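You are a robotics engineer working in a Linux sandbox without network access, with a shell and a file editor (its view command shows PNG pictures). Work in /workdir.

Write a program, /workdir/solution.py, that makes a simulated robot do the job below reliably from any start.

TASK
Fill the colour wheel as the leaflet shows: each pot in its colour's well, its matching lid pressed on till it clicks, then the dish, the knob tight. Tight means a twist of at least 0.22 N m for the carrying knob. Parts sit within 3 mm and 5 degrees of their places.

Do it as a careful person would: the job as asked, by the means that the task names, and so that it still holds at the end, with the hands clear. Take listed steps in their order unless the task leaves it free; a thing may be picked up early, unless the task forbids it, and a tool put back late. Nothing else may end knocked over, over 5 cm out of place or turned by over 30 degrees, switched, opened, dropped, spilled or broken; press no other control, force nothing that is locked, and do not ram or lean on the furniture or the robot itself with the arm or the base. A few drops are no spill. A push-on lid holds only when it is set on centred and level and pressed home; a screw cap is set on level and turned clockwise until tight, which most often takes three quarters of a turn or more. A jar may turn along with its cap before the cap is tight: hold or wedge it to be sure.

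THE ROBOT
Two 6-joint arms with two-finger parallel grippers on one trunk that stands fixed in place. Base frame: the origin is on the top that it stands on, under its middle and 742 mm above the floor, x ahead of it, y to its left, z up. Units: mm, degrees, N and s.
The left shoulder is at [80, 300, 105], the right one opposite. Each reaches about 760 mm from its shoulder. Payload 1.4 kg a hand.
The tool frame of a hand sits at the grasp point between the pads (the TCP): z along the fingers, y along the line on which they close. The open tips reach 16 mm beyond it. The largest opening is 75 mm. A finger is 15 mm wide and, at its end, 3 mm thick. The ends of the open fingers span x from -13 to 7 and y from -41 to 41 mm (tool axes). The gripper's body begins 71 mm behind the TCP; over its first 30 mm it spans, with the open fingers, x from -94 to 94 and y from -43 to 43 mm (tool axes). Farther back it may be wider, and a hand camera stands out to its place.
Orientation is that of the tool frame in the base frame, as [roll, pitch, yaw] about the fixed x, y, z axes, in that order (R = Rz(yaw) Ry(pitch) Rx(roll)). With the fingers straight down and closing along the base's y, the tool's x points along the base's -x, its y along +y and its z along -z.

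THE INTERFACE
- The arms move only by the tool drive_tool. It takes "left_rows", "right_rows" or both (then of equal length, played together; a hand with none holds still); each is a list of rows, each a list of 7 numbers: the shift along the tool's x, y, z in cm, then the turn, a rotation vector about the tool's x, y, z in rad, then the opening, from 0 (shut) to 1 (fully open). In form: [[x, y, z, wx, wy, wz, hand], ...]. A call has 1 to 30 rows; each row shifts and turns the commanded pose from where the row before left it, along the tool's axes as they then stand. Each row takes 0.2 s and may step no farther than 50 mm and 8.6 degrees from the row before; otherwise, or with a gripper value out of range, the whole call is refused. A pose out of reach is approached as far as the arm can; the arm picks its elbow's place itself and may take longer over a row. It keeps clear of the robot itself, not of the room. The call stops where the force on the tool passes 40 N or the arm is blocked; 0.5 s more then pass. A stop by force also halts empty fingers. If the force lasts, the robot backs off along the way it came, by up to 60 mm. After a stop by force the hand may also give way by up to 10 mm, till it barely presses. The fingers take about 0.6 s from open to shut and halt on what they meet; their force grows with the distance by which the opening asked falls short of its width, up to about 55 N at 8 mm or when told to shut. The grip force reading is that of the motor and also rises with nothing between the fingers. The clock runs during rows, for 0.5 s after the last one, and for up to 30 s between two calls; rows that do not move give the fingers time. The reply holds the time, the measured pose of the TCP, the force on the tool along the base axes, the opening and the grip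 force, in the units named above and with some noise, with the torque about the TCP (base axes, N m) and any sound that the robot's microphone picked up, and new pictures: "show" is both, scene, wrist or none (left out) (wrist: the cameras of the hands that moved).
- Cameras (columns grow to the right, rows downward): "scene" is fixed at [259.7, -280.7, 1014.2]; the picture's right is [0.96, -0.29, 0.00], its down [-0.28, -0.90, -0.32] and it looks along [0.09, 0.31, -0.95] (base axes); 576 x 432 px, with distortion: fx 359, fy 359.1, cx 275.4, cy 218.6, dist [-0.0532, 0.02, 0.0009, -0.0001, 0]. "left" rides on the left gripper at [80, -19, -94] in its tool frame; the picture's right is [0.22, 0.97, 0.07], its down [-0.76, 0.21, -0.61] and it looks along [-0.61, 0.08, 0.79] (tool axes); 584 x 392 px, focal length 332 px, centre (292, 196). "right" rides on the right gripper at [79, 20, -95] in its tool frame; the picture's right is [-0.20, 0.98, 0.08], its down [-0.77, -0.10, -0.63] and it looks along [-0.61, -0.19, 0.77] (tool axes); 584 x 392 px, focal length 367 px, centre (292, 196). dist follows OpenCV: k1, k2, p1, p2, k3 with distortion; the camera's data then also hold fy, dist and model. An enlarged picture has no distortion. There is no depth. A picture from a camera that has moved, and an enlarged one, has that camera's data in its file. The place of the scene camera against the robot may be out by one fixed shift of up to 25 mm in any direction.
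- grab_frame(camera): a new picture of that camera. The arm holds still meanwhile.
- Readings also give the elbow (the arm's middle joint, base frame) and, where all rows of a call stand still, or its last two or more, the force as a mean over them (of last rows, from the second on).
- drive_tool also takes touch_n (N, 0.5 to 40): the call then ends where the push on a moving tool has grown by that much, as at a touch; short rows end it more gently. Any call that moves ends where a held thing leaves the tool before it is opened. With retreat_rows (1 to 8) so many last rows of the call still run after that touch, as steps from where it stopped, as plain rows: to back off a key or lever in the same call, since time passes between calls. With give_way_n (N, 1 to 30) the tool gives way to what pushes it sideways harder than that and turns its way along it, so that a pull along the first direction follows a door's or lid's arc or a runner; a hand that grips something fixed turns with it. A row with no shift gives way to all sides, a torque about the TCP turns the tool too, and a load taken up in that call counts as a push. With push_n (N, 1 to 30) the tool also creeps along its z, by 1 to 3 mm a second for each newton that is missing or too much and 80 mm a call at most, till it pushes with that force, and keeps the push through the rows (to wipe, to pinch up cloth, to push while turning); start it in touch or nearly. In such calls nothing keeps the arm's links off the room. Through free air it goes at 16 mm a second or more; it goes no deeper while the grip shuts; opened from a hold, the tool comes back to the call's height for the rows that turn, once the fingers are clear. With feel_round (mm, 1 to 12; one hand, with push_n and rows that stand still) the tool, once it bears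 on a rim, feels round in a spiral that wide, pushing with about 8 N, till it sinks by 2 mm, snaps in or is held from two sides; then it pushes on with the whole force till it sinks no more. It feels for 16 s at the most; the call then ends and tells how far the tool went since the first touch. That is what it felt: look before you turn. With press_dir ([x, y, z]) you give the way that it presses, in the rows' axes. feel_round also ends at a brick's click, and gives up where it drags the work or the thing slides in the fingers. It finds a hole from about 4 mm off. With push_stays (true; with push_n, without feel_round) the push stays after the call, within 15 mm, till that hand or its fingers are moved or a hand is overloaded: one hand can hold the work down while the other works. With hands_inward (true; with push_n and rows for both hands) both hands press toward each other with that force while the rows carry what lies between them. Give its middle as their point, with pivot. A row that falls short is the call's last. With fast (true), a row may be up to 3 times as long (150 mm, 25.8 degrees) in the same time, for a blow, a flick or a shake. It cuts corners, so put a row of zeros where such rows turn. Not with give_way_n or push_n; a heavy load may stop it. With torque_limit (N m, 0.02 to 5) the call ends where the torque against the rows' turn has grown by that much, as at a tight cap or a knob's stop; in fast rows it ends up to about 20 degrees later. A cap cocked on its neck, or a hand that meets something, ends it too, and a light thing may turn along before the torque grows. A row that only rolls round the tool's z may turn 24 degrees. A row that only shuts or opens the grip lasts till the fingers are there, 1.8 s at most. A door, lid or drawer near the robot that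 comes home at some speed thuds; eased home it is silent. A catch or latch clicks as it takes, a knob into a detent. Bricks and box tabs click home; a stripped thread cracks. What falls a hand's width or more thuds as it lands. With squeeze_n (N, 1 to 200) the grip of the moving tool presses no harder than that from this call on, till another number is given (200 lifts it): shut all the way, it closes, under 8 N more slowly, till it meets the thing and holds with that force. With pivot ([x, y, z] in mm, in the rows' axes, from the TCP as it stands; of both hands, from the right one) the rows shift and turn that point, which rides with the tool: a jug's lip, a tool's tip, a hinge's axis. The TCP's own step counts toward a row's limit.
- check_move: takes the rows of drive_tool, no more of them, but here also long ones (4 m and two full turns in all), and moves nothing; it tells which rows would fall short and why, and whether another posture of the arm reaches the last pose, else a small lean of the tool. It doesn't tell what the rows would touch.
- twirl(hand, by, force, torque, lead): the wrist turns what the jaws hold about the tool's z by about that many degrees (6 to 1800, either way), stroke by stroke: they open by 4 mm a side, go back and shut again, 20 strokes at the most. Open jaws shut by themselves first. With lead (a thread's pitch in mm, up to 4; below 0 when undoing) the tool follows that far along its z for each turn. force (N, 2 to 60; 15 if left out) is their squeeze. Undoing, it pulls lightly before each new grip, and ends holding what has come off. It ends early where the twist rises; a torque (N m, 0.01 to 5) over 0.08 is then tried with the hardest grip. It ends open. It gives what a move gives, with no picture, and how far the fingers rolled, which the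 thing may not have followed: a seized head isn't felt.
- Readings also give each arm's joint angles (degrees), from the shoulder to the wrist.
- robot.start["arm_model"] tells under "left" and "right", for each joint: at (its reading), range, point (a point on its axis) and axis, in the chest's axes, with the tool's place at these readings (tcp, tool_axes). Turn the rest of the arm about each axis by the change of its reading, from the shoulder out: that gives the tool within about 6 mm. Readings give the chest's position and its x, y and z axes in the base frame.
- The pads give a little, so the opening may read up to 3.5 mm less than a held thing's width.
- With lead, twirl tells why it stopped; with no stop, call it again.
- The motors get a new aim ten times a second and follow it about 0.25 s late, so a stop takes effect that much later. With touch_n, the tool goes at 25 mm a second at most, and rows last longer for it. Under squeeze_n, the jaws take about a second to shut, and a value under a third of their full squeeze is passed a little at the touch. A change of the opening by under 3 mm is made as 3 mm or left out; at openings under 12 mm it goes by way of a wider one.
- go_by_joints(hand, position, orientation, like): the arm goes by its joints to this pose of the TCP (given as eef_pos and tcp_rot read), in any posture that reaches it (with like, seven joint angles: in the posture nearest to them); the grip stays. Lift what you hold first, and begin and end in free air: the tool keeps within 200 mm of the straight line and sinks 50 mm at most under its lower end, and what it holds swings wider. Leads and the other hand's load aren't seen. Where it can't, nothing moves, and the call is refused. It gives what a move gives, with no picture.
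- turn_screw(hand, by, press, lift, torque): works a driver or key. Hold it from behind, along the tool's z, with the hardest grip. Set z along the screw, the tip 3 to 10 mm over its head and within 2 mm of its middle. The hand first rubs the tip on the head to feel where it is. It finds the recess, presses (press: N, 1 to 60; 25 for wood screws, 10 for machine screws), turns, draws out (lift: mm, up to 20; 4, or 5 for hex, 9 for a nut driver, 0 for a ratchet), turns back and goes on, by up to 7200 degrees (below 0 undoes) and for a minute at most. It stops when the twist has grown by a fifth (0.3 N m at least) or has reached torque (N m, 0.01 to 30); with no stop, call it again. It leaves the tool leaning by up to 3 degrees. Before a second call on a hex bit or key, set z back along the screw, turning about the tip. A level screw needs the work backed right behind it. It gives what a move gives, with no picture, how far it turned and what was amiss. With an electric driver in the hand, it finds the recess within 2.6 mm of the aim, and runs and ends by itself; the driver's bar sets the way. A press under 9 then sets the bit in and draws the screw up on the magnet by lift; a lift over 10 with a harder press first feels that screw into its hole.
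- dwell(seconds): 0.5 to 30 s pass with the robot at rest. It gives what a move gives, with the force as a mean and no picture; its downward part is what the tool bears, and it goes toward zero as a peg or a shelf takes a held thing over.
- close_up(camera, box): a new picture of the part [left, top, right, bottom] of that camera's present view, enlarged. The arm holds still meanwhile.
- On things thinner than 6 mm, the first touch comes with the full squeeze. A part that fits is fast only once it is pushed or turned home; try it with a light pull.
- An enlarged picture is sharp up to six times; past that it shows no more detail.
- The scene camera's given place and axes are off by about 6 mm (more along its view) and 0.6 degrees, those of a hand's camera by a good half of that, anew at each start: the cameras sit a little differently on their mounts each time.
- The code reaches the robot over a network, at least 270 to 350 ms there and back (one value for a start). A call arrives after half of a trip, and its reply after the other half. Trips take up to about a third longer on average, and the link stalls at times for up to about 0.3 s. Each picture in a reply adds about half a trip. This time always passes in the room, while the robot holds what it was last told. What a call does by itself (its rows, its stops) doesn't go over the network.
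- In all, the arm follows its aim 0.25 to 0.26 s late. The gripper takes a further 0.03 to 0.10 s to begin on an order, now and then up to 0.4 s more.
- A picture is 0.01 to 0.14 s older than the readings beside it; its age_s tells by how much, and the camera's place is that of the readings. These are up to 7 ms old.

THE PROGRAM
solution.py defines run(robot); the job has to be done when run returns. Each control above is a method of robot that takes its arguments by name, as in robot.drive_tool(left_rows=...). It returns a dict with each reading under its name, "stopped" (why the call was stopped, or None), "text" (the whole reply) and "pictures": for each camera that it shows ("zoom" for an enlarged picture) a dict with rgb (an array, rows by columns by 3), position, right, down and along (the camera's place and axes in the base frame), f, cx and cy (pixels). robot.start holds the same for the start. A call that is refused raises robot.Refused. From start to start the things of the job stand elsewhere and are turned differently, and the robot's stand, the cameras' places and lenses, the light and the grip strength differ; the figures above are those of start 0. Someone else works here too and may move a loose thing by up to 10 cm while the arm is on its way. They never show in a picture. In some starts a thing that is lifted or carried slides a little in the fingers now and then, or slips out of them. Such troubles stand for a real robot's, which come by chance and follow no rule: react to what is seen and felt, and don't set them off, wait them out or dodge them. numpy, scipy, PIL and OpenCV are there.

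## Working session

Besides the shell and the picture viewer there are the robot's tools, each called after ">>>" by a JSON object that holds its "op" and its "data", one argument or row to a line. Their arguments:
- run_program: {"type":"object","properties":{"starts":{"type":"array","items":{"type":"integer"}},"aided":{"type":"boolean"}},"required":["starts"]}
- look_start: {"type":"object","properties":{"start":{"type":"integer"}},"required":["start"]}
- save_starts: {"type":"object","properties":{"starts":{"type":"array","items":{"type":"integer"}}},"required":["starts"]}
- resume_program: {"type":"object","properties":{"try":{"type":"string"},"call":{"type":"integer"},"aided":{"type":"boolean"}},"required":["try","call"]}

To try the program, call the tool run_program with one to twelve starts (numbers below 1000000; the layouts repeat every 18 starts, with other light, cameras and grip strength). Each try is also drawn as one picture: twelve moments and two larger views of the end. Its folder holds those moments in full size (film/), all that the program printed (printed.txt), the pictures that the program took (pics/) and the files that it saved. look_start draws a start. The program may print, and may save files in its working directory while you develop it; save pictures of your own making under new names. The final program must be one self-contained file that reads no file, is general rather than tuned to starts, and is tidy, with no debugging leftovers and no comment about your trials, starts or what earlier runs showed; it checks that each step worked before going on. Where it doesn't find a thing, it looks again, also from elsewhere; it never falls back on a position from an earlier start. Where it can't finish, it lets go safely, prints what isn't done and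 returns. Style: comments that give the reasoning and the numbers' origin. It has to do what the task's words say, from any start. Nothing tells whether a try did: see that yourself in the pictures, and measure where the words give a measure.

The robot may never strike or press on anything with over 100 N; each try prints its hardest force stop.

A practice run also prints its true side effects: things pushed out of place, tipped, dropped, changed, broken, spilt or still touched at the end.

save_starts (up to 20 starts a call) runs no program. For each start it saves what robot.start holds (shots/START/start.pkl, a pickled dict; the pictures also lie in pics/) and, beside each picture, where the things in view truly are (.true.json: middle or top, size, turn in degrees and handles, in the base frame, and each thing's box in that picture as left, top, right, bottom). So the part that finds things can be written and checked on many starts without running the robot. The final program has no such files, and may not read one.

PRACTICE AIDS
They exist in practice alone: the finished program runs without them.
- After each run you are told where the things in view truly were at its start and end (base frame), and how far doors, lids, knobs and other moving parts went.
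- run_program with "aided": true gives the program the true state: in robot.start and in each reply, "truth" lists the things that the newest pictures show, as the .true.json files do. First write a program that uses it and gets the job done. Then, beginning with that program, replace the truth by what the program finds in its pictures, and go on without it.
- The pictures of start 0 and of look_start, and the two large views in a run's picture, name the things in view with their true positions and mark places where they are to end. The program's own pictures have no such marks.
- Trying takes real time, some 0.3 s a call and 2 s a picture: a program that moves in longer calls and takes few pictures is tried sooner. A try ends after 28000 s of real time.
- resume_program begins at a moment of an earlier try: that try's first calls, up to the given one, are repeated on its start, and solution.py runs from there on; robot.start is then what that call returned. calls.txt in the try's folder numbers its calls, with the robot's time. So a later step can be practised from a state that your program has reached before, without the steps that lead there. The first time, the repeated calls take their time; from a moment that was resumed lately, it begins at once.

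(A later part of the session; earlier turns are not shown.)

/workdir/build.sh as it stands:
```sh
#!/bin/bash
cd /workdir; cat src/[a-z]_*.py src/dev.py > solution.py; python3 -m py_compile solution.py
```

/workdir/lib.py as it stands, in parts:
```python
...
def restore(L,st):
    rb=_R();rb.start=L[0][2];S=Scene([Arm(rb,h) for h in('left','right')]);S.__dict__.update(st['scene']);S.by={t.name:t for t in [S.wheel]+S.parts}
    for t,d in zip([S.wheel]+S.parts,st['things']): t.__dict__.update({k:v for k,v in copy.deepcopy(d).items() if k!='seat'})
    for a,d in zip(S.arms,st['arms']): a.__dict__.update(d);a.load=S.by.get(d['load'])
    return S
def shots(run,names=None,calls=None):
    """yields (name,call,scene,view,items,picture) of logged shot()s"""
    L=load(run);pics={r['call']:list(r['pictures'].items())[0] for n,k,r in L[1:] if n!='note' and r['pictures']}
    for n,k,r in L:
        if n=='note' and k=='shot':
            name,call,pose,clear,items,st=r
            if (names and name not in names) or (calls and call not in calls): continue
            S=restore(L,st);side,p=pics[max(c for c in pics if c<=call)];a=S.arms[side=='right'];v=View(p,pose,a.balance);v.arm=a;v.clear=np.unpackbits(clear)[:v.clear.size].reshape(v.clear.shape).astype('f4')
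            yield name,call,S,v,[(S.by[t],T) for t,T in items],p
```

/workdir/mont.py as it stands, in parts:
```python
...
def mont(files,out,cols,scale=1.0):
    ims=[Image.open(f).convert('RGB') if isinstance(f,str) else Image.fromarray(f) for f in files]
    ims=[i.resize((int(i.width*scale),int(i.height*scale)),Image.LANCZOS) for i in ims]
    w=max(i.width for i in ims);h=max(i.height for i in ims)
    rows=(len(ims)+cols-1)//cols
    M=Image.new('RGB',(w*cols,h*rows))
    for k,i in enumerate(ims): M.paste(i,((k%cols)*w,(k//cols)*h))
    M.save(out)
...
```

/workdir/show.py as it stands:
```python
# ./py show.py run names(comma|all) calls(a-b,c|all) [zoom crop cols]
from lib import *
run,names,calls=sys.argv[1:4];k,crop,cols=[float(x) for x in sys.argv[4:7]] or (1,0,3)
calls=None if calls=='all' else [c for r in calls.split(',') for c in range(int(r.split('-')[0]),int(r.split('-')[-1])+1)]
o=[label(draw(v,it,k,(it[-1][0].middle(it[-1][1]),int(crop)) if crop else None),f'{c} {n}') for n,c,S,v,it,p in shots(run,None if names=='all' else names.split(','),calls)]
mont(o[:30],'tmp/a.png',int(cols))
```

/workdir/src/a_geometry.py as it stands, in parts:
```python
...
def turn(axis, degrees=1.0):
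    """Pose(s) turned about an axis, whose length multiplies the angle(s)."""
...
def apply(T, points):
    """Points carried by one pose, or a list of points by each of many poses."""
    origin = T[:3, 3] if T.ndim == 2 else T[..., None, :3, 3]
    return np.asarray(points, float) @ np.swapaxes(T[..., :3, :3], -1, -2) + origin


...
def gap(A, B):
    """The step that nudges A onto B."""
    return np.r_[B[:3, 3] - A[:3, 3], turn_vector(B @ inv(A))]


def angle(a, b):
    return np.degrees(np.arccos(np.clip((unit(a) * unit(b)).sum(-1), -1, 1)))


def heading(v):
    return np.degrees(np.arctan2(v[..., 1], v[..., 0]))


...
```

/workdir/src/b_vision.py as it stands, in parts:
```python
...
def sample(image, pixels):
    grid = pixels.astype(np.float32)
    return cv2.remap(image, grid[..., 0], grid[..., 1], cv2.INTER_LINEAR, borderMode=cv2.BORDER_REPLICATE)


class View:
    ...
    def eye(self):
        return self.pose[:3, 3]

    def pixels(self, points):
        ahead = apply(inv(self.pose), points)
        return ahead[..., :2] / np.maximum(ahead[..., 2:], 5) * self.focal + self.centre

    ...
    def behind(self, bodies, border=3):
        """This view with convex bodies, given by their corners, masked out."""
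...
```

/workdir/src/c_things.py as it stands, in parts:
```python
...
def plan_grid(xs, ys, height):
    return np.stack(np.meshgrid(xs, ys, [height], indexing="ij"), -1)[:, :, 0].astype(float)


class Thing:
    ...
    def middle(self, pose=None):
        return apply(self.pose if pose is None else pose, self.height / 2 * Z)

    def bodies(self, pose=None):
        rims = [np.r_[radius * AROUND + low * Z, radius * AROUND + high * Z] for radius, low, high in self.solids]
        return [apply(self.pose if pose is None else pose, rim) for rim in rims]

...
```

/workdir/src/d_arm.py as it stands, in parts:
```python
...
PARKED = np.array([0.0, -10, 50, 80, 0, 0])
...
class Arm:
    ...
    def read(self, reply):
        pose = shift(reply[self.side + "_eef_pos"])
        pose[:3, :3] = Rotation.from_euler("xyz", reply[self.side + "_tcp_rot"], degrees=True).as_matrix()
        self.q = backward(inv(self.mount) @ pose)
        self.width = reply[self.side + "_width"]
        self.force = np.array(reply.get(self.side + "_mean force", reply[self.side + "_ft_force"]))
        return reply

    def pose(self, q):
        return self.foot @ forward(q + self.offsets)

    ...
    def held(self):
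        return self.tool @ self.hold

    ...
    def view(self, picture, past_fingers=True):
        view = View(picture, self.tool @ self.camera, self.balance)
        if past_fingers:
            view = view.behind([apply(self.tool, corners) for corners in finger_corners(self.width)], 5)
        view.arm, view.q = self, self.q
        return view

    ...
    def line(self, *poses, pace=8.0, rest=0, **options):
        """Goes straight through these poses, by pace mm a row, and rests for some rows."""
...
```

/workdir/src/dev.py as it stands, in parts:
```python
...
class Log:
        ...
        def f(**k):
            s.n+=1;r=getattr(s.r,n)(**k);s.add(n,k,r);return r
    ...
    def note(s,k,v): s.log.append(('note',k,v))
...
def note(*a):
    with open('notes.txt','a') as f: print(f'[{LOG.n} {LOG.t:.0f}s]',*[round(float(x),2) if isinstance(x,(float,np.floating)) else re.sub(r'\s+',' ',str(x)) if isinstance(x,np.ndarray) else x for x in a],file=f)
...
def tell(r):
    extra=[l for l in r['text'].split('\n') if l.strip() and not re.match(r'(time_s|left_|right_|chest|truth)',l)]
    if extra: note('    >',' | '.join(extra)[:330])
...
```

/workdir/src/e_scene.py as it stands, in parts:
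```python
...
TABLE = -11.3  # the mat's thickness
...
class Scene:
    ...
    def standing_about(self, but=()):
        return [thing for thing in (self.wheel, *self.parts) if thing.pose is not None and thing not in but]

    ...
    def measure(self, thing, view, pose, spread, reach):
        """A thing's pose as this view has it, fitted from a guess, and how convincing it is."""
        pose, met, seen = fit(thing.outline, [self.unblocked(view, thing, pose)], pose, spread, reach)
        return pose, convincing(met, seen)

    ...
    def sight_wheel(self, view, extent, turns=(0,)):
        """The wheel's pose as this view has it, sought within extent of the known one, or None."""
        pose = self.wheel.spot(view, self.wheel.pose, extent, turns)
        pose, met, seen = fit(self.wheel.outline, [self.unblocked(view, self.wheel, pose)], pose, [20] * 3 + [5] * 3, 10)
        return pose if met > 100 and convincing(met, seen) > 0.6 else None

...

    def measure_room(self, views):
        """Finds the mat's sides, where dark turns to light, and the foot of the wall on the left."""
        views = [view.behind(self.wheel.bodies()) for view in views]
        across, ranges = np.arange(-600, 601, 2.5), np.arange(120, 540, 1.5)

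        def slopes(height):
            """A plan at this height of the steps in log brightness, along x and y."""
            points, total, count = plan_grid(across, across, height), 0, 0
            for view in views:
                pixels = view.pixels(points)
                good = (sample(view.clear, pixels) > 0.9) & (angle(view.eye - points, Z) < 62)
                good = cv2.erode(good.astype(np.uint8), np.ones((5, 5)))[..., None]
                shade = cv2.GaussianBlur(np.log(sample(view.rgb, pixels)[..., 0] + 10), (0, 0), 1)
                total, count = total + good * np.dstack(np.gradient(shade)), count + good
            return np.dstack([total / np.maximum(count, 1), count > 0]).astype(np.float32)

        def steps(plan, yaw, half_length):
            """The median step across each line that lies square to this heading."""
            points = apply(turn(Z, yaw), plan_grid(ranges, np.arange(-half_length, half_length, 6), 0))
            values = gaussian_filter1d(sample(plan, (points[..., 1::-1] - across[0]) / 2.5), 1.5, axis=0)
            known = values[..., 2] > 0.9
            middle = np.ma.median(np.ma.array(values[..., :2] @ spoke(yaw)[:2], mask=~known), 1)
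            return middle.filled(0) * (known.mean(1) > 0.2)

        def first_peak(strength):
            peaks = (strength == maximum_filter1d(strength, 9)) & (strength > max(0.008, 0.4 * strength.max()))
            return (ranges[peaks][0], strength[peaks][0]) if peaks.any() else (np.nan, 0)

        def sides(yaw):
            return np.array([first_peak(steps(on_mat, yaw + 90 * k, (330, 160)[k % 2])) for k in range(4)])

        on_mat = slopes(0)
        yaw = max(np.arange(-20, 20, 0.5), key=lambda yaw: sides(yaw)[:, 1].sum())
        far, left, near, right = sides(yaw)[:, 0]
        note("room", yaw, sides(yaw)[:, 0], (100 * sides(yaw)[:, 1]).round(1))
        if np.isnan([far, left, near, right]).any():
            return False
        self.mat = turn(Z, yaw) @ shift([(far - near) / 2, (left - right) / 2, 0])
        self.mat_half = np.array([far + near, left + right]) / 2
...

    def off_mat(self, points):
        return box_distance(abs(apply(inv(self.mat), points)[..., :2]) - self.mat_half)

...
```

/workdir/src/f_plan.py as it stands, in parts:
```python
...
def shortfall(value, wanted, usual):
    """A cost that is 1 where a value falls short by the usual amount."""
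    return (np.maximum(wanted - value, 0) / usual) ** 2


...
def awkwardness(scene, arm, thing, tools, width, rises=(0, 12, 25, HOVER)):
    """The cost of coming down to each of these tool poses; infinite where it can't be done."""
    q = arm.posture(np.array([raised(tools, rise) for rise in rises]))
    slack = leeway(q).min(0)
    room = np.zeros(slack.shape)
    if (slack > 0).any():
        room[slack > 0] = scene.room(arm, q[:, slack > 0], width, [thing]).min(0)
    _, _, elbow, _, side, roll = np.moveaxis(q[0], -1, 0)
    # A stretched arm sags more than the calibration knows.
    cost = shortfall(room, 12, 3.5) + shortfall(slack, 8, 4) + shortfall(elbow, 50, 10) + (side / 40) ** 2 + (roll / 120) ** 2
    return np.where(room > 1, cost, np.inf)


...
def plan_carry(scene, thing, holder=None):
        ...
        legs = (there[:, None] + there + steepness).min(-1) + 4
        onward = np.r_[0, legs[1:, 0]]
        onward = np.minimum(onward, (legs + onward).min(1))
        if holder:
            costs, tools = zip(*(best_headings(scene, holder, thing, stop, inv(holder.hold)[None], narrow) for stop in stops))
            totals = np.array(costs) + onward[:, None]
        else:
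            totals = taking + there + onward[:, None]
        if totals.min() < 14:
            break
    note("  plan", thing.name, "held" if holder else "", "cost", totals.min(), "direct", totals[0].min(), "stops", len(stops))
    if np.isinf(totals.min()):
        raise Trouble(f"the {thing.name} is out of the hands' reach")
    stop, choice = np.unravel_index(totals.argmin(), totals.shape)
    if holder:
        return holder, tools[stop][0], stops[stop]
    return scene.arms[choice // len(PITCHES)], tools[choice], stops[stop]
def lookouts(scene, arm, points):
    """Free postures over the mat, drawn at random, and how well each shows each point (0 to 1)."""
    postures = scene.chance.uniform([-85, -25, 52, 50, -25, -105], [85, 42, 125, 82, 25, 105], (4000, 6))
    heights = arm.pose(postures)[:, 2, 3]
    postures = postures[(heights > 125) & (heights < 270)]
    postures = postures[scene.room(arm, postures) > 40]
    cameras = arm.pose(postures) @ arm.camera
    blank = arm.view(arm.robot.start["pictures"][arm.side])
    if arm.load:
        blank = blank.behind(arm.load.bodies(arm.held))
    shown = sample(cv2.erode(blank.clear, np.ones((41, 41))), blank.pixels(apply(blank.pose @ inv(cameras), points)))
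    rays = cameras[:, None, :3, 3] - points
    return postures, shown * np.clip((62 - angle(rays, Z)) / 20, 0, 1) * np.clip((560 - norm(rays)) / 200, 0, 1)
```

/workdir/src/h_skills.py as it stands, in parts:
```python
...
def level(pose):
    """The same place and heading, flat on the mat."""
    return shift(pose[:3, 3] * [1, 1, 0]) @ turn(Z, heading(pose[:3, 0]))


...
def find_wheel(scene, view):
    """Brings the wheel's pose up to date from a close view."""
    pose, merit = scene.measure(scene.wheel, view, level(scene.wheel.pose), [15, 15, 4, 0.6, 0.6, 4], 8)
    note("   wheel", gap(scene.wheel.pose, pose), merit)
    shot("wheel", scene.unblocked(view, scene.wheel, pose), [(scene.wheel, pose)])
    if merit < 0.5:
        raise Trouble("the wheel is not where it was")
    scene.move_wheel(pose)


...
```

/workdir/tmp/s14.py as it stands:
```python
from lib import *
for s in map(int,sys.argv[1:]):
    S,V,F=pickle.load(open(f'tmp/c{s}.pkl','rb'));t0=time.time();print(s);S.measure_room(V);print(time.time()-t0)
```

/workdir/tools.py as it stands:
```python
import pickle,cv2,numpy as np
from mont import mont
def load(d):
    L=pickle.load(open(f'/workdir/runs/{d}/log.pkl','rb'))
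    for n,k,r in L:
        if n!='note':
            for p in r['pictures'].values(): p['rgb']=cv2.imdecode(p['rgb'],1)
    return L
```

```bash
cd /workdir && head -120 runs/015_start0/notes.txt | cut -c1-260
```

```text
[1 4s]     > left joints allow a turn about the tool's z of: [120.0, -120.0]
[2 8s]     > right joints allow a turn about the tool's z of: [120.0, -120.0]
[3 11s]     > left joints allow a turn about the tool's z of: [120.0, -120.0]
[4 12s]     > left joints allow a turn about the tool's z of: [120.0, -120.0]
[5 20s]     > left joints allow a turn about the tool's z of: [30.0, -10.0]
[6 22s]     > left joints allow a turn about the tool's z of: [30.0, -10.0]
[7 23s]     > left joints allow a turn about the tool's z of: [30.0, -10.0]
[8 30s]     > left joints allow a turn about the tool's z of: [100.0, -140.0]
[9 35s]     > left joints allow a turn about the tool's z of: [20.0, -40.0]
[10 36s]     > left joints allow a turn about the tool's z of: [20.0, -40.0]
[11 44s]     > left joints allow a turn about the tool's z of: [160.0, -80.0]
[12 48s]     > left joints allow a turn about the tool's z of: [220.0, -30.0]
[13 49s]     > left joints allow a turn about the tool's z of: [220.0, -30.0]
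[14 52s]     > left joints allow a turn about the tool's z of: [60.0, -10.0]
[15 54s]     > left joints allow a turn about the tool's z of: [60.0, -10.0]
[16 61s]     > left joints allow a turn about the tool's z of: [50.0, -190.0]
[17 64s]     > left joints allow a turn about the tool's z of: [10.0, -230.0]
[18 65s]     > left joints allow a turn about the tool's z of: [10.0, -230.0]
[19 69s]     > left joints allow a turn about the tool's z of: [20.0, -220.0]
[20 70s]     > left joints allow a turn about the tool's z of: [20.0, -220.0]
[21 75s]     > left joints allow a turn about the tool's z of: [100.0, -150.0]
[22 76s]     > left joints allow a turn about the tool's z of: [100.0, -150.0]
[23 79s]     > left joints allow a turn about the tool's z of: [100.0, -140.0]
[24 80s]     > left joints allow a turn about the tool's z of: [100.0, -140.0]
[25 84s]     > left joints allow a turn about the tool's z of: [120.0, -130.0]
[26 85s]     > left joints allow a turn about the tool's z of: [120.0, -130.0]
[27 90s]     > left joints allow a turn about the tool's z of: [200.0, -40.0]
[28 92s]     > left joints allow a turn about the tool's z of: [200.0, -40.0]
[29 96s]     > left joints allow a turn about the tool's z of: [170.0, -60.0]
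[30 97s]     > left joints allow a turn about the tool's z of: [170.0, -60.0]
[31 101s]     > left joints allow a turn about the tool's z of: [170.0, -80.0]
[32 102s]     > left joints allow a turn about the tool's z of: [170.0, -80.0]
[32 102s] fingers left [-1.7 -0.9 2.8] 72 72
[33 107s]     > left joints allow a turn about the tool's z of: [120.0, -120.0]
[34 110s]     > right joints allow a turn about the tool's z of: [120.0, -120.0]
[35 111s]     > right joints allow a turn about the tool's z of: [120.0, -120.0]
[36 119s]     > right joints allow a turn about the tool's z of: [40.0, -10.0]
[37 120s]     > right joints allow a turn about the tool's z of: [40.0, -10.0]
[38 128s]     > right joints allow a turn about the tool's z of: [80.0, -150.0]
[39 132s]     > right joints allow a turn about the tool's z of: [30.0, -210.0]
[40 133s]     > right joints allow a turn about the tool's z of: [30.0, -210.0]
[41 140s]     > right joints allow a turn about the tool's z of: [170.0, -70.0]
[42 144s]     > right joints allow a turn about the tool's z of: [220.0, -20.0]
[43 145s]     > right joints allow a turn about the tool's z of: [220.0, -20.0]
[44 153s]     > right joints allow a turn about the tool's z of: [100.0, -140.0]
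[45 154s]     > right joints allow a turn about the tool's z of: [100.0, -140.0]
[46 159s]     > right joints allow a turn about the tool's z of: [20.0, -220.0]
[47 160s]     > right joints allow a turn about the tool's z of: [20.0, -220.0]
[48 163s]     > right joints allow a turn about the tool's z of: [50.0, -190.0]
[49 164s]     > right joints allow a turn about the tool's z of: [50.0, -190.0]
[50 167s]     > right joints allow a turn about the tool's z of: [40.0, -30.0]
[51 168s]     > right joints allow a turn about the tool's z of: [40.0, -30.0]
[52 172s]     > right joints allow a turn about the tool's z of: [70.0, -170.0]
[53 173s]     > right joints allow a turn about the tool's z of: [70.0, -170.0]
[54 181s]     > right joints allow a turn about the tool's z of: [60.0, -20.0]
[55 182s]     > right joints allow a turn about the tool's z of: [60.0, -20.0]
[56 189s]     > right joints allow a turn about the tool's z of: [70.0, -170.0]
[57 192s]     > right joints allow a turn about the tool's z of: [30.0, -50.0]
[58 194s]     > right joints allow a turn about the tool's z of: [30.0, -50.0]
[59 201s]     > right joints allow a turn about the tool's z of: [200.0, -40.0]
[60 203s]     > right joints allow a turn about the tool's z of: [220.0, -20.0]
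[61 204s]     > right joints allow a turn about the tool's z of: [220.0, -20.0]
[62 211s]     > right joints allow a turn about the tool's z of: [90.0, -160.0]
[63 212s]     > right joints allow a turn about the tool's z of: [90.0, -160.0]
[63 212s] fingers right [ 4.9 -0.9 -5.2] 71 72
[64 216s]     > right joints allow a turn about the tool's z of: [120.0, -120.0]
[64 216s] calibrated 0.7 scale 151.06 26 19
[64 216s] room 0.0 [187.5 384. 195. 379.5] [10.3 8.6 4.4 8.7]
[64 216s] wall 417.75 [191.2 381.8]
[64 216s]   plan red pot  cost 7.04 direct 7.04 stops 1
[65 249s]     > left joints allow a turn about the tool's z of: [130.0, -110.0]
[66 250s]     > left joints allow a turn about the tool's z of: [130.0, -110.0]
[66 250s]    see red pot 0.08 [-3.7 -0.7 0.3] at [-96.9 333.6 1.8] tilt 0.85
[66 250s]    see teal pot 0.83 [-0.9 1.3 0.9] at [-27.2 330. 1.9] tilt 1.03
[66 250s]    see knob 0.62 [-3.1 2. 1.3] at [-28. 247.9 3.2] tilt 0.77
[67 252s]     > left joints allow a turn about the tool's z of: [130.0, -110.0]
[68 258s]     > left joints allow a turn about the tool's z of: [180.0, -60.0]
[69 259s]     > left joints allow a turn about the tool's z of: [180.0, -60.0]
[70 263s]     > left joints allow a turn about the tool's z of: [120.0, -130.0]
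[71 264s]     > left joints allow a turn about the tool's z of: [120.0, -130.0]
[72 271s]     > left joints allow a turn about the tool's z of: [230.0, -20.0]
[73 272s]     > left joints allow a turn about the tool's z of: [230.0, -20.0]
[73 272s]   plan red pot  cost 7.04 direct 7.04 stops 1
[74 279s]     > left joints allow a turn about the tool's z of: [130.0, -120.0]
[75 280s]     > left joints allow a turn about the tool's z of: [130.0, -120.0]
[75 280s]    see red pot 0.85 [-1.1 1.9 -1.1] at [-97.6 244.8 0.4] tilt 0.57
[75 280s]    see knob 0.66 [-2.5 -1.9 0.6] at [-30.4 245.9 3.7] tilt 1.57
[75 280s]   plan red pot  cost 6.15 direct 6.15 stops 1
[75 280s]  take red pot left [ 8. -9. 131. 36. 0. 6.] pitch 18.0 lean 0.0
[76 283s]     > left joints allow a turn about the tool's z of: [130.0, -120.0]
[77 285s]     > left joints allow a turn about the tool's z of: [130.0, -120.0]
[77 285s]    down [-0.4 1.1 2.4 0.5 -0.1 -0.3]
[78 286s]     > left joints allow a turn about the tool's z of: [130.0, -120.0]
[79 288s]     > left joints allow a turn about the tool's z of: [130.0, -120.0]
[80 290s]     > left joints allow a turn about the tool's z of: [130.0, -120.0]
[80 290s]    shut 39.2 40.08 [ 0.5 0.2 0.6 0.5 -0.1 -0.4]
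[81 292s]     > left joints allow a turn about the tool's z of: [130.0, -120.0]
[82 293s]     > left joints allow a turn about the tool's z of: [130.0, -120.0]
[82 293s]    hold [ 0. 0.1 -0.9 -0.2 -0.4 0.1] 83 131
[82 293s]   plan red pot held cost 6.37 direct 6.37 stops 1
[82 293s]  put red pot final [-19. 49. 49. 60. -1. 3.]
[83 299s]     > left joints allow a turn about the tool's z of: [120.0, -110.0]
[84 300s]     > left joints allow a turn about the tool's z of: [120.0, -110.0]
[84 300s]    hold [ 0.1 -0.1 -0.1 0.1 -0.1 -0. ] 72 131
[84 300s]    wheel [-0.7 -0.8 0.2 0.2 0. 1. ] 0.14
[84 300s] Traceback (most recent call last):
  File "solution.py", line 1434, in run
    try: _job(LOG)
         ~~~~^^^^^
  File "solution.py", line 1396, in run
    carry(scene, take(scene, thing))
    ~~~~~^^^^^^^^^^^^^^^^^^^^^^^^^^^
  File "solution.py", line 1380, in carry
    {Pot: put_pot, Lid: put_lid}[type(thing)](scene, arm)
    ~~~~~~~~~~~~~~~~~~~~~~~~~~~~~~~~~~~~~~~~~^^^^^^^^^^^^
  File "solution.py", line 1355, in put_pot
    line_up(scene, arm, sight_load, [(5, 0.6)])
    ~~~~~~~^^^^^^^^^^^^^^^^^^^^^^^^^^^^^^^^^^^^
  File "solution.py", line 1298, in line_up
    pose = sight(scene, arm)
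```

```bash
cd /workdir && sed -i "s/r'(time_s|left_|right_|chest|truth)'/r'(time_s|left_|right_|chest|truth|\\\\w+ joints allow)'/" src/dev.py && grep -v "joints allow" runs/015_start16/notes.txt | head -20 | cut -c1-200; ./py show.py 015_start0 all all 1.3 0 2
```

```text
[35 115s] fingers left [-7.1 0.1 3.9] 72 72
[71 228s] fingers right [ 3.1 -1.8 -4. ] 72 72
[72 234s] calibrated 0.61 scale 149.3 25 17
[72 234s] room -5.5 [253.5 126. 454.5 390. ] [ 9.3 1.2 17.2 5.2]
[72 234s] wall 532.5 [354. 258.]
[119 414s] Traceback (most recent call last):
  File "solution.py", line 1434, in run
    try: _job(LOG)
         ~~~~^^^^^
  File "solution.py", line 1396, in run
    carry(scene, take(scene, thing))
                 ~~~~^^^^^^^^^^^^^^
  File "solution.py", line 1237, in take
    search(scene, thing)
    ~~~~~~^^^^^^^^^^^^^^
  File "solution.py", line 1202, in search
    raise Trouble(f"the {thing.name} was not found")
<run_path>.Trouble: the red pot was not found

[119 414s] cpu 51.7
```

View /workdir/tmp/a.png

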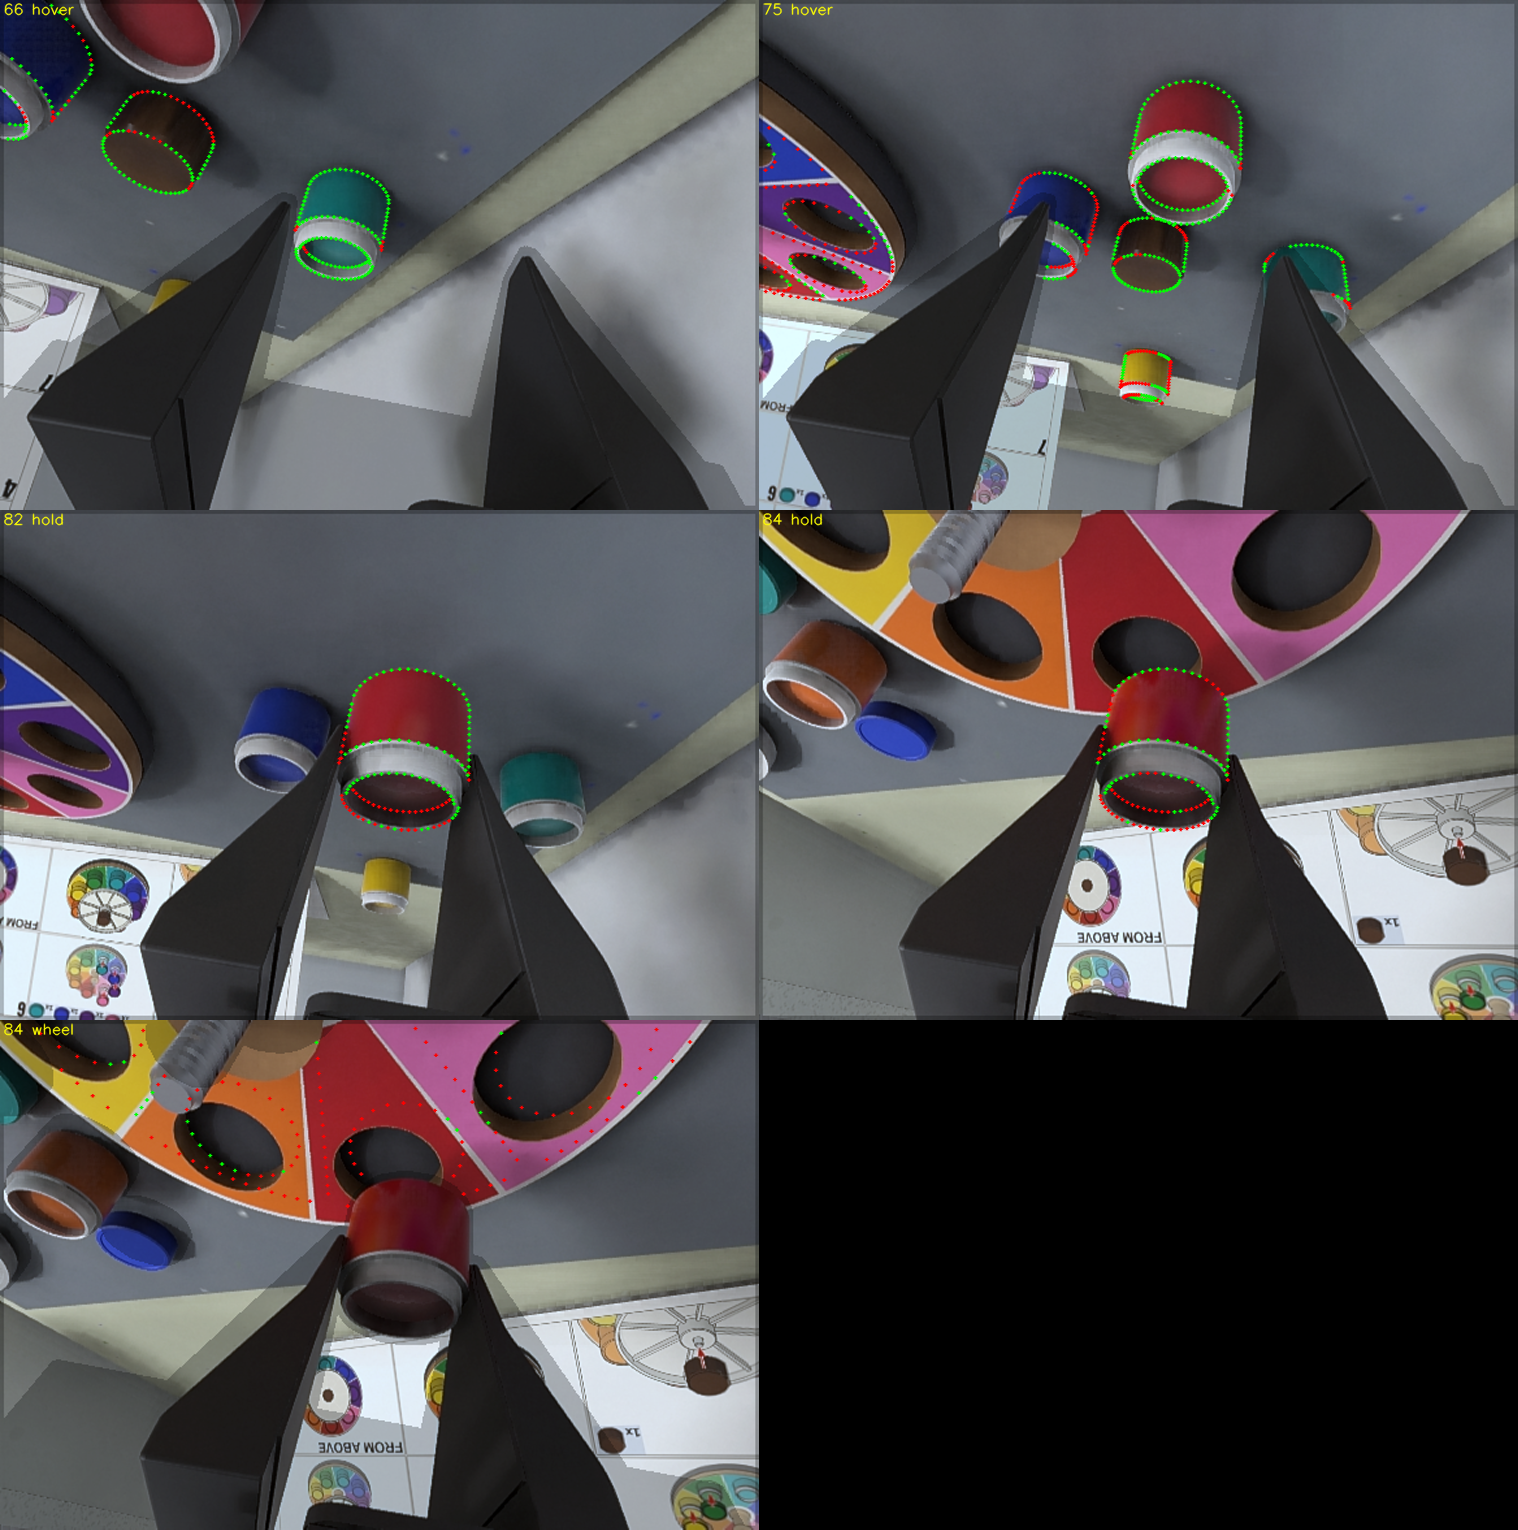

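```bash
cd /workdir && cat >> lib.py <<'E'
def survey_views(run,which='survey'):
    L=load(run);name,call,st=[r for n,k,r in L if n=='note' and k=='state' and r[0]==which][0];S=restore(L,st);V=[]
    for n,k,r in L[1:]:
        if n!='note' and r['pictures'] and r['call']<=call:
            side,p=list(r['pictures'].items())[0];a=S.arms[side=='right'];a.read(r);V.append(a.view(p))
    for a in S.arms: a.q=PARKED
    return S,V
def planimg(S,V,h=0,step=1.5):
    P=plan_grid(np.arange(-330,330,step),np.arange(-520,520,step),h);tot=0;c=1e-9
    for v in V:
        px=v.pixels(P);w=(sample(v.clear,px)*np.cos(np.radians(angle(v.eye-P,Z)))**14)[...,None];tot=tot+w*sample(v.rgb,px);c=c+w
    im=np.clip(tot/c,0,255).astype('u1');f=lambda p:(int((p[1]+520)/step),int((p[0]+330)/step))
    cv2.polylines(im,[np.array([f(p) for p in apply(S.mat,np.c_[S.mat_half*[[1,1],[1,-1],[-1,-1],[-1,1]],[0]*4])])],True,(0,255,255));cv2.line(im,*[f(p) for p in apply(S.mat,[[-300,S.wall,0],[300,S.wall,0]])],(255,0,0))
    im=np.ascontiguousarray(im[::-1,::-1])
    for t in S.standing_about():
        u=f(t.middle());u=(im.shape[1]-u[0],im.shape[0]-u[1]);cv2.putText(im,t.name[:3]+t.name[-3:][0]+' %.2f %d'%(getattr(t,'merit',0),angle(t.pose[:3,2],Z)),u,0,.35,(255,255,0),1,cv2.LINE_AA)
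    return im
E
./py - <<'E'
from lib import *
mont([planimg(*survey_views(r)) for r in('015_start0','015_start16')],'tmp/a.png',2)
for n,c,S,v,it,p in shots('015_start0',['wheel']):
    a=v.arm;print(a.q,a.held[:3,3],a.offsets,gap(S.stand@a.mount,a.foot));T,m=S.measure(S.wheel,v,np.eye(4),[15,15,4,.6,.6,4],20);print(gap(np.eye(4),T),m)
S,V=survey_views('015_start0')
for v in V:
    T=S.sight_wheel(v,40)
    if T is not None: print(v.arm.side,v.q.round(),gap(np.eye(4),T).round(1))
E
```

```text
[-18.94  53.64  30.86  74.02  -0.8    3.3 ] [85.25  3.77 57.86] [ 0.   -0.06  0.55  3.39  1.08 -3.01] [  3.93 -39.62  10.56   0.22  -0.25   2.65]
[ 4.98 -7.41  2.57 -0.28 -0.6  -0.56] 0.8904109589041096
left [-29.  -0.  80.  83.   0.  -0.] [ 0.6 -0.4 -1.5  0.1  0.  -0. ]
left [  5.  33.  59.  83. -22.  99.] [0.  0.3 0.5 0.2 0.1 0.3]
left [-25.  29.  54.  78.  15. -90.] [ 0.1 -0.4  0.9 -0.1 -0.1 -0.1]
left [  1. -18. 105.  59. -22.  85.] [ 1.2  0.3 -0.9  0.2  0.1  0.3]
left [-39.  17.  59.  67.   8.  98.] [-0.1  0.3 -0.4  0.1 -0.1  0.3]
left [ -17.  -11.  102.   55.  -17. -101.] [ 0.6 -0.2 -0.6 -0.2  0.1 -0.1]
left [ -9.  -1.  92.  75.  14. -95.] [ 1.5  3.1 -2.1  1.4  0.3  0.4]
left [-10. -10.  95.  79.   5. -19.] [ 0.  -1.2 -0.3  0.1 -0.  -0.1]
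right [30. -0. 81. 83.  0.  0.] [ 1.   1.3 -1.6 -0.  -0.2  0.2]
right [ 57.  38.  56.  62. -18. 101.] [-0.6 -0.2  1.1 -0.1 -0.   0.2]
right [ 39.  22.  68.  53.  14. -86.] [ 0.6 -0.6  0.6  0.1 -0.1 -0.3]
right [ 57.  -4.  90.  67. -23.  91.] [ 0.5  1.1 -1.4  0.1  0.1  0.2]
right [ 41.  20.  54.  80.  11. -19.] [ 1.5 -0.6 -1.1  0.3 -0.1 -0.3]
right [ 47. -14.  99.  56.  10. -95.] [ 0.6  0.4 -1.6 -0.1  0.1 -0. ]
right [ 48.  -1.  88.  72.  11. -46.] [ 0.6  0.9 -0.5  0.  -0.1  0.1]
right [ 28.  24.  61.  72. -15.  95.] [ 1.2 -0.8 -0.   0.1  0.1 -0.1]
right [ 28.  28.  54.  55.  20. -85.] [ 0.3  0.8  0.   0.3  0.1 -0.2]
right [ 20. -12. 104.  71.  17. -31.] [ 0.6  1.1 -0.2  0.   0.1  0. ]
```

View /workdir/tmp/a.png

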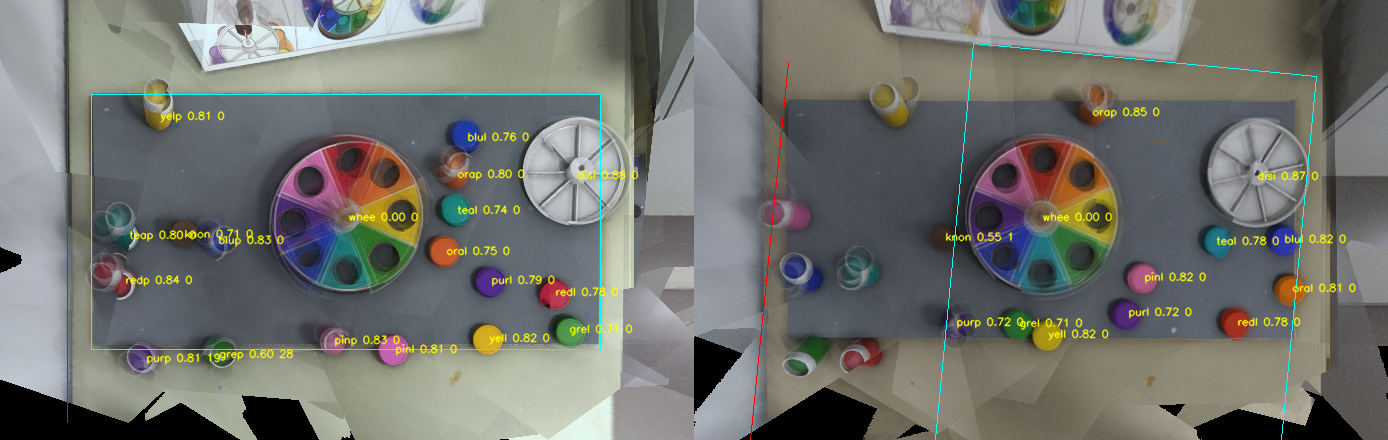

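```bash
cd /workdir && python3 - <<'E'
p='src/e_scene.py';s=open(p).read()
a=s.index('    def measure_room');b=s.index('    def off_mat')
s=s[:a]+'''    def measure_room(self, views):
        """Finds the mat's sides, where dark turns to light, and the foot of the wall on the left."""
        views = [view.behind(self.wheel.bodies()) for view in views]

        def steps(yaw, ranges, half_length, height):
            """The median step in log brightness across each line that lies square to this heading."""
            points = apply(turn(Z, yaw), plan_grid(ranges, np.arange(-half_length, half_length, 6), height))
            rises = []
            for view in views:
                pixels = view.pixels(points)
                good = (sample(view.clear, pixels) > 0.9) & (angle(view.eye - points, Z) < 62)
                rise = gaussian_filter1d(np.log(sample(view.rgb, pixels)[..., 0] + 10), 3, axis=0, order=1, mode="nearest")
                rises.append(np.ma.array(rise, mask=~minimum_filter1d(good, 11, axis=0)))
            rises = np.ma.concatenate(rises, 1)
            return np.ma.median(rises, 1).filled(0) * (rises.count(1) > 12)

        for k, (ranges, half_length) in enumerate([(np.arange(150.0, 215), 330), (np.arange(330.0, 440), 160)]):
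            strength = sum(np.sqrt(steps(90 * k + yaw, ranges, half_length, 0).clip(0)) for yaw in (0, 180))
            note("mat", ranges[strength.argmax()], strength.max())
            if strength.max() < 0.1:
                return False
            self.mat_half[k] = ranges[strength.argmax()]
        # A wall that doesn't show is taken to begin right behind the mat.
        ranges = self.mat_half[1] + np.arange(24, 120)
        strength = abs(steps(90, ranges, 200, TABLE))
        peaks = (strength == maximum_filter1d(strength, 7)) & (strength > 0.35 * strength.max())
        self.wall = ranges[peaks.argmax()]
        note("wall", self.wall, ranges[peaks], (100 * strength[peaks]).round(1))
        return True

'''+s[b:]
open(p,'w').write(s)
p='src/f_plan.py';s=open(p).read()
s=s.replace('''    _, _, elbow, _, side, roll = np.moveaxis(q[0], -1, 0)
    # A stretched arm sags more than the calibration knows.
''','''    _, _, elbow, _, side, roll = np.moveaxis(q.min(0), -1, 0)
    # With the elbow nearly stretched, the readings are up to 15 mm farther out than the calibration knows.
''').replace("shortfall(elbow, 50, 10)","shortfall(elbow, 68, 8)").replace("[-85, -25, 52,","[-85, -25, 60,").replace("totals.min() < 14","totals.min() < 16")
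open(p,'w').write(s)
p='src/h_skills.py';s=open(p).read()
s=s.replace('''    pose, merit = scene.measure(scene.wheel, view, level(scene.wheel.pose), [15, 15, 4, 0.6, 0.6, 4], 8)
''','''    fits = [scene.measure(scene.wheel, view, level(scene.wheel.pose), [15, 15, 4, 0.6, 0.6, 2], reach) for reach in (5, 10, 20)]
    pose, merit = max(fits, key=lambda result: result[1])
''')
open(p,'w').write(s)
E
./py tmp/s14.py 0 1 2 3 4 5 6 7 8 9 10 11 12 13 15 16 17 | tr '\n' ' ' | sed 's/ [0-9]*\.[0-9]\{6,\} /\n/g'; ./build.sh
```

```text
0 mat 190.0 0.34 mat 425.0 0.3 wall 453.0 [453. 482. 492. 540.] [0.2 0.1 0.1 0.1]
1 mat 186.0 0.33 mat 386.0 0.23 wall 424.0 [424. 432.] [6.4 6. ]
2 mat 176.0 0.29 mat 393.0 0.24 wall 419.0 [419.] [2.1]
3 mat 192.0 0.27 mat 399.0 0.34 wall 431.0 [431. 439.] [9.9 9.5]
4 mat 185.0 0.42 mat 376.0 0.44 wall 416.0 [416. 425.] [5.  4.6]
5 mat 183.0 0.38 mat 394.0 0.3 wall 428.0 [428. 436.] [7.1 6.9]
6 mat 177.0 0.3 mat 387.0 0.36 wall 415.0 [415. 423.] [3.4 6.2]
7 mat 190.0 0.33 mat 377.0 0.39 wall 419.0 [419. 427.] [5.  4.4]
8 mat 190.0 0.43 mat 400.0 0.5 wall 426.0 [426.] [5.1]
9 mat 185.0 0.24 mat 382.0 0.25 wall 423.0 [423. 431.] [4.5 4.6]
10 mat 189.0 0.36 mat 388.0 0.33 wall 418.0 [418. 426.] [6.2 5.8]
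11 mat 178.0 0.29 mat 389.0 0.29 wall 424.0 [424. 433.] [4.7 4.2]
12 mat 179.0 0.37 mat 374.0 0.48 wall 413.0 [413. 422.] [5.5 3.5]
13 mat 176.0 0.28 mat 385.0 0.27 wall 418.0 [418. 428.] [2.2 3.6]
15 mat 180.0 0.32 mat 378.0 0.41 wall 416.0 [416. 424.] [3.6 6.3]
16 mat 178.0 0.33 mat 390.0 0.28 wall 425.0 [425. 434.] [7.  7.1]
17 mat 188.0 0.37 mat 377.0 0.34 wall 419.0 [419. 427.] [9.7 8.5]
```

>>> {"op": "run_program", "data": {
  "starts": [0,16]
}}

```text
start 0: the program ran to its end; ended at 646 s after 251 calls; force stops 1, the hardest at 40 N; side effects: the hand isn't clear of cw pot orange; picture: runs/016_start0/film.png
truly, at the start (base frame, mm): red paint pot middle [316.0, 421.0, 28.0], turned 111.0 degrees; orange paint pot middle [560.0, -34.0, 28.0], turned 131.0 degrees; yellow paint pot middle [565.0, 414.0, 28.0], turned -124.0 degrees; green paint pot middle [234.0, 264.0, 23.0], turned -141.0 degrees; teal paint pot middle [381.0, 430.0, 28.0], turned 18.0 degrees; blue paint pot middle [400.0, 296.0, 28.0], turned 40.0 degrees; purple paint pot middle [206.0, 370.0, 22.0], turned -53.0 degrees; pink paint pot middle [285.0, 99.0, 28.0], turned -50.0 degrees; mixing dish middle [593.0, -210.0, 21.0], turned 144.0 degrees; red pot lid middle [414.0, -213.0, 16.0], turned 38.0 degrees; orange pot lid middle [444.0, -40.0, 16.0], turned 129.0 degrees; yellow pot lid middle [329.0, -128.0, 16.0], turned 14.0 degrees; green pot lid middle [364.0, -244.0, 16.0], turned 16.0 degrees; teal pot lid middle [507.0, -45.0, 16.0], turned -4.0 degrees; blue pot lid middle [617.0, -39.0, 16.0], turned 156.0 degrees; purple pot lid middle [413.0, -116.0, 16.0], turned 138.0 degrees
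truly, at the end (base frame, mm): red paint pot middle [548.0, 127.0, 44.0], turned 56.0 degrees; orange paint pot middle [536.0, 63.0, 50.0], turned 58.0 degrees; yellow paint pot middle [484.0, 31.0, 44.0], turned -165.0 degrees; green paint pot middle [234.0, 264.0, 23.0], turned -141.0 degrees; teal paint pot middle [381.0, 430.0, 28.0], turned 18.0 degrees; purple paint pot middle [206.0, 370.0, 22.0], turned -54.0 degrees; pink paint pot middle [285.0, 99.0, 28.0], turned -50.0 degrees; mixing dish middle [593.0, -210.0, 21.0], turned 144.0 degrees; red pot lid middle [548.0, 127.0, 62.0], turned 79.0 degrees; orange pot lid middle [584.0, 36.0, 16.0], turned 27.0 degrees; yellow pot lid middle [484.0, 31.0, 62.0], turned 68.0 degrees; teal pot lid middle [507.0, -45.0, 16.0], turned -4.0 degrees; blue pot lid middle [617.0, -39.0, 16.0], turned 156.0 degrees; purple pot lid middle [413.0, -116.0, 16.0], turned 138.0 degrees; pink pot lid middle [288.0, 7.0, 13.0], turned 178.0 degrees; wheel base middle [468.0, 112.0, 60.0], turned -79.0 degrees

start 16: the program ran to its end; ended at 424 s after 141 calls; force stops 0; side effects: none; picture: runs/016_start16/film.png
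truly, at the start (base frame, mm): red paint pot middle [247.0, 283.0, 14.0], turned -59.0 degrees; orange paint pot middle [635.0, -17.0, 25.0], turned 42.0 degrees; yellow paint pot middle [603.0, 271.0, 25.0], turned -173.0 degrees; green paint pot middle [240.0, 355.0, 19.0], turned 97.0 degrees; teal paint pot middle [365.0, 291.0, 25.0], turned 61.0 degrees; blue paint pot middle [347.0, 370.0, 25.0], turned 163.0 degrees; purple paint pot middle [303.0, 152.0, 25.0], turned 57.0 degrees; pink paint pot middle [437.0, 399.0, 25.0], turned 62.0 degrees; mixing dish middle [568.0, -267.0, 19.0], turned 18.0 degrees; red pot lid middle [346.0, -261.0, 13.0], turned 171.0 degrees; orange pot lid middle [407.0, -338.0, 13.0], turned 16.0 degrees; yellow pot lid middle [299.0, 14.0, 13.0], turned -110.0 degrees; green pot lid middle [311.0, 58.0, 13.0], turned -36.0 degrees; teal pot lid middle [464.0, -220.0, 13.0], turned -103.0 degrees; blue pot lid middle [477.0, -319.0, 13.0], turned -171.0 degrees; pink pot lid middle [399.0, -117.0, 13.0], turned 129.0 degrees
truly, at the end (base frame, mm): red paint pot middle [247.0, 283.0, 14.0], turned -59.0 degrees; orange paint pot middle [550.0, 50.0, 41.0], turned 72.0 degrees; yellow paint pot middle [603.0, 271.0, 25.0], turned -173.0 degrees; green paint pot middle [240.0, 355.0, 19.0], turned 97.0 degrees; teal paint pot middle [365.0, 291.0, 25.0], turned 61.0 degrees; blue paint pot middle [347.0, 370.0, 25.0], turned 163.0 degrees; purple paint pot middle [303.0, 152.0, 25.0], turned 57.0 degrees; pink paint pot middle [437.0, 399.0, 25.0], turned 62.0 degrees; mixing dish middle [568.0, -267.0, 19.0], turned 18.0 degrees; red pot lid middle [346.0, -261.0, 13.0], turned 171.0 degrees; orange pot lid middle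 [407.0, -338.0, 13.0], turned 16.0 degrees; yellow pot lid middle [299.0, 14.0, 13.0], turned -110.0 degrees; green pot lid middle [311.0, 58.0, 13.0], turned -36.0 degrees; teal pot lid middle [464.0, -220.0, 13.0], turned -103.0 degrees; blue pot lid middle [477.0, -319.0, 13.0], turned -171.0 degrees; purple pot lid middle [343.0, -100.0, 13.0], turned 5.0 degrees
CRASH (scene, take(scene, thing))
                 ~~~~^^^^^^^^^^^^^^
  File "solution.py", line 1222, in take
    search(scene, thing)
    ~~~~~~^^^^^^^^^^^^^^
  File "solution.py", line 1187, in search
    raise Trouble(f"the {thing.name} was not found")
<run_path>.Trouble: the orange pot was not found
```

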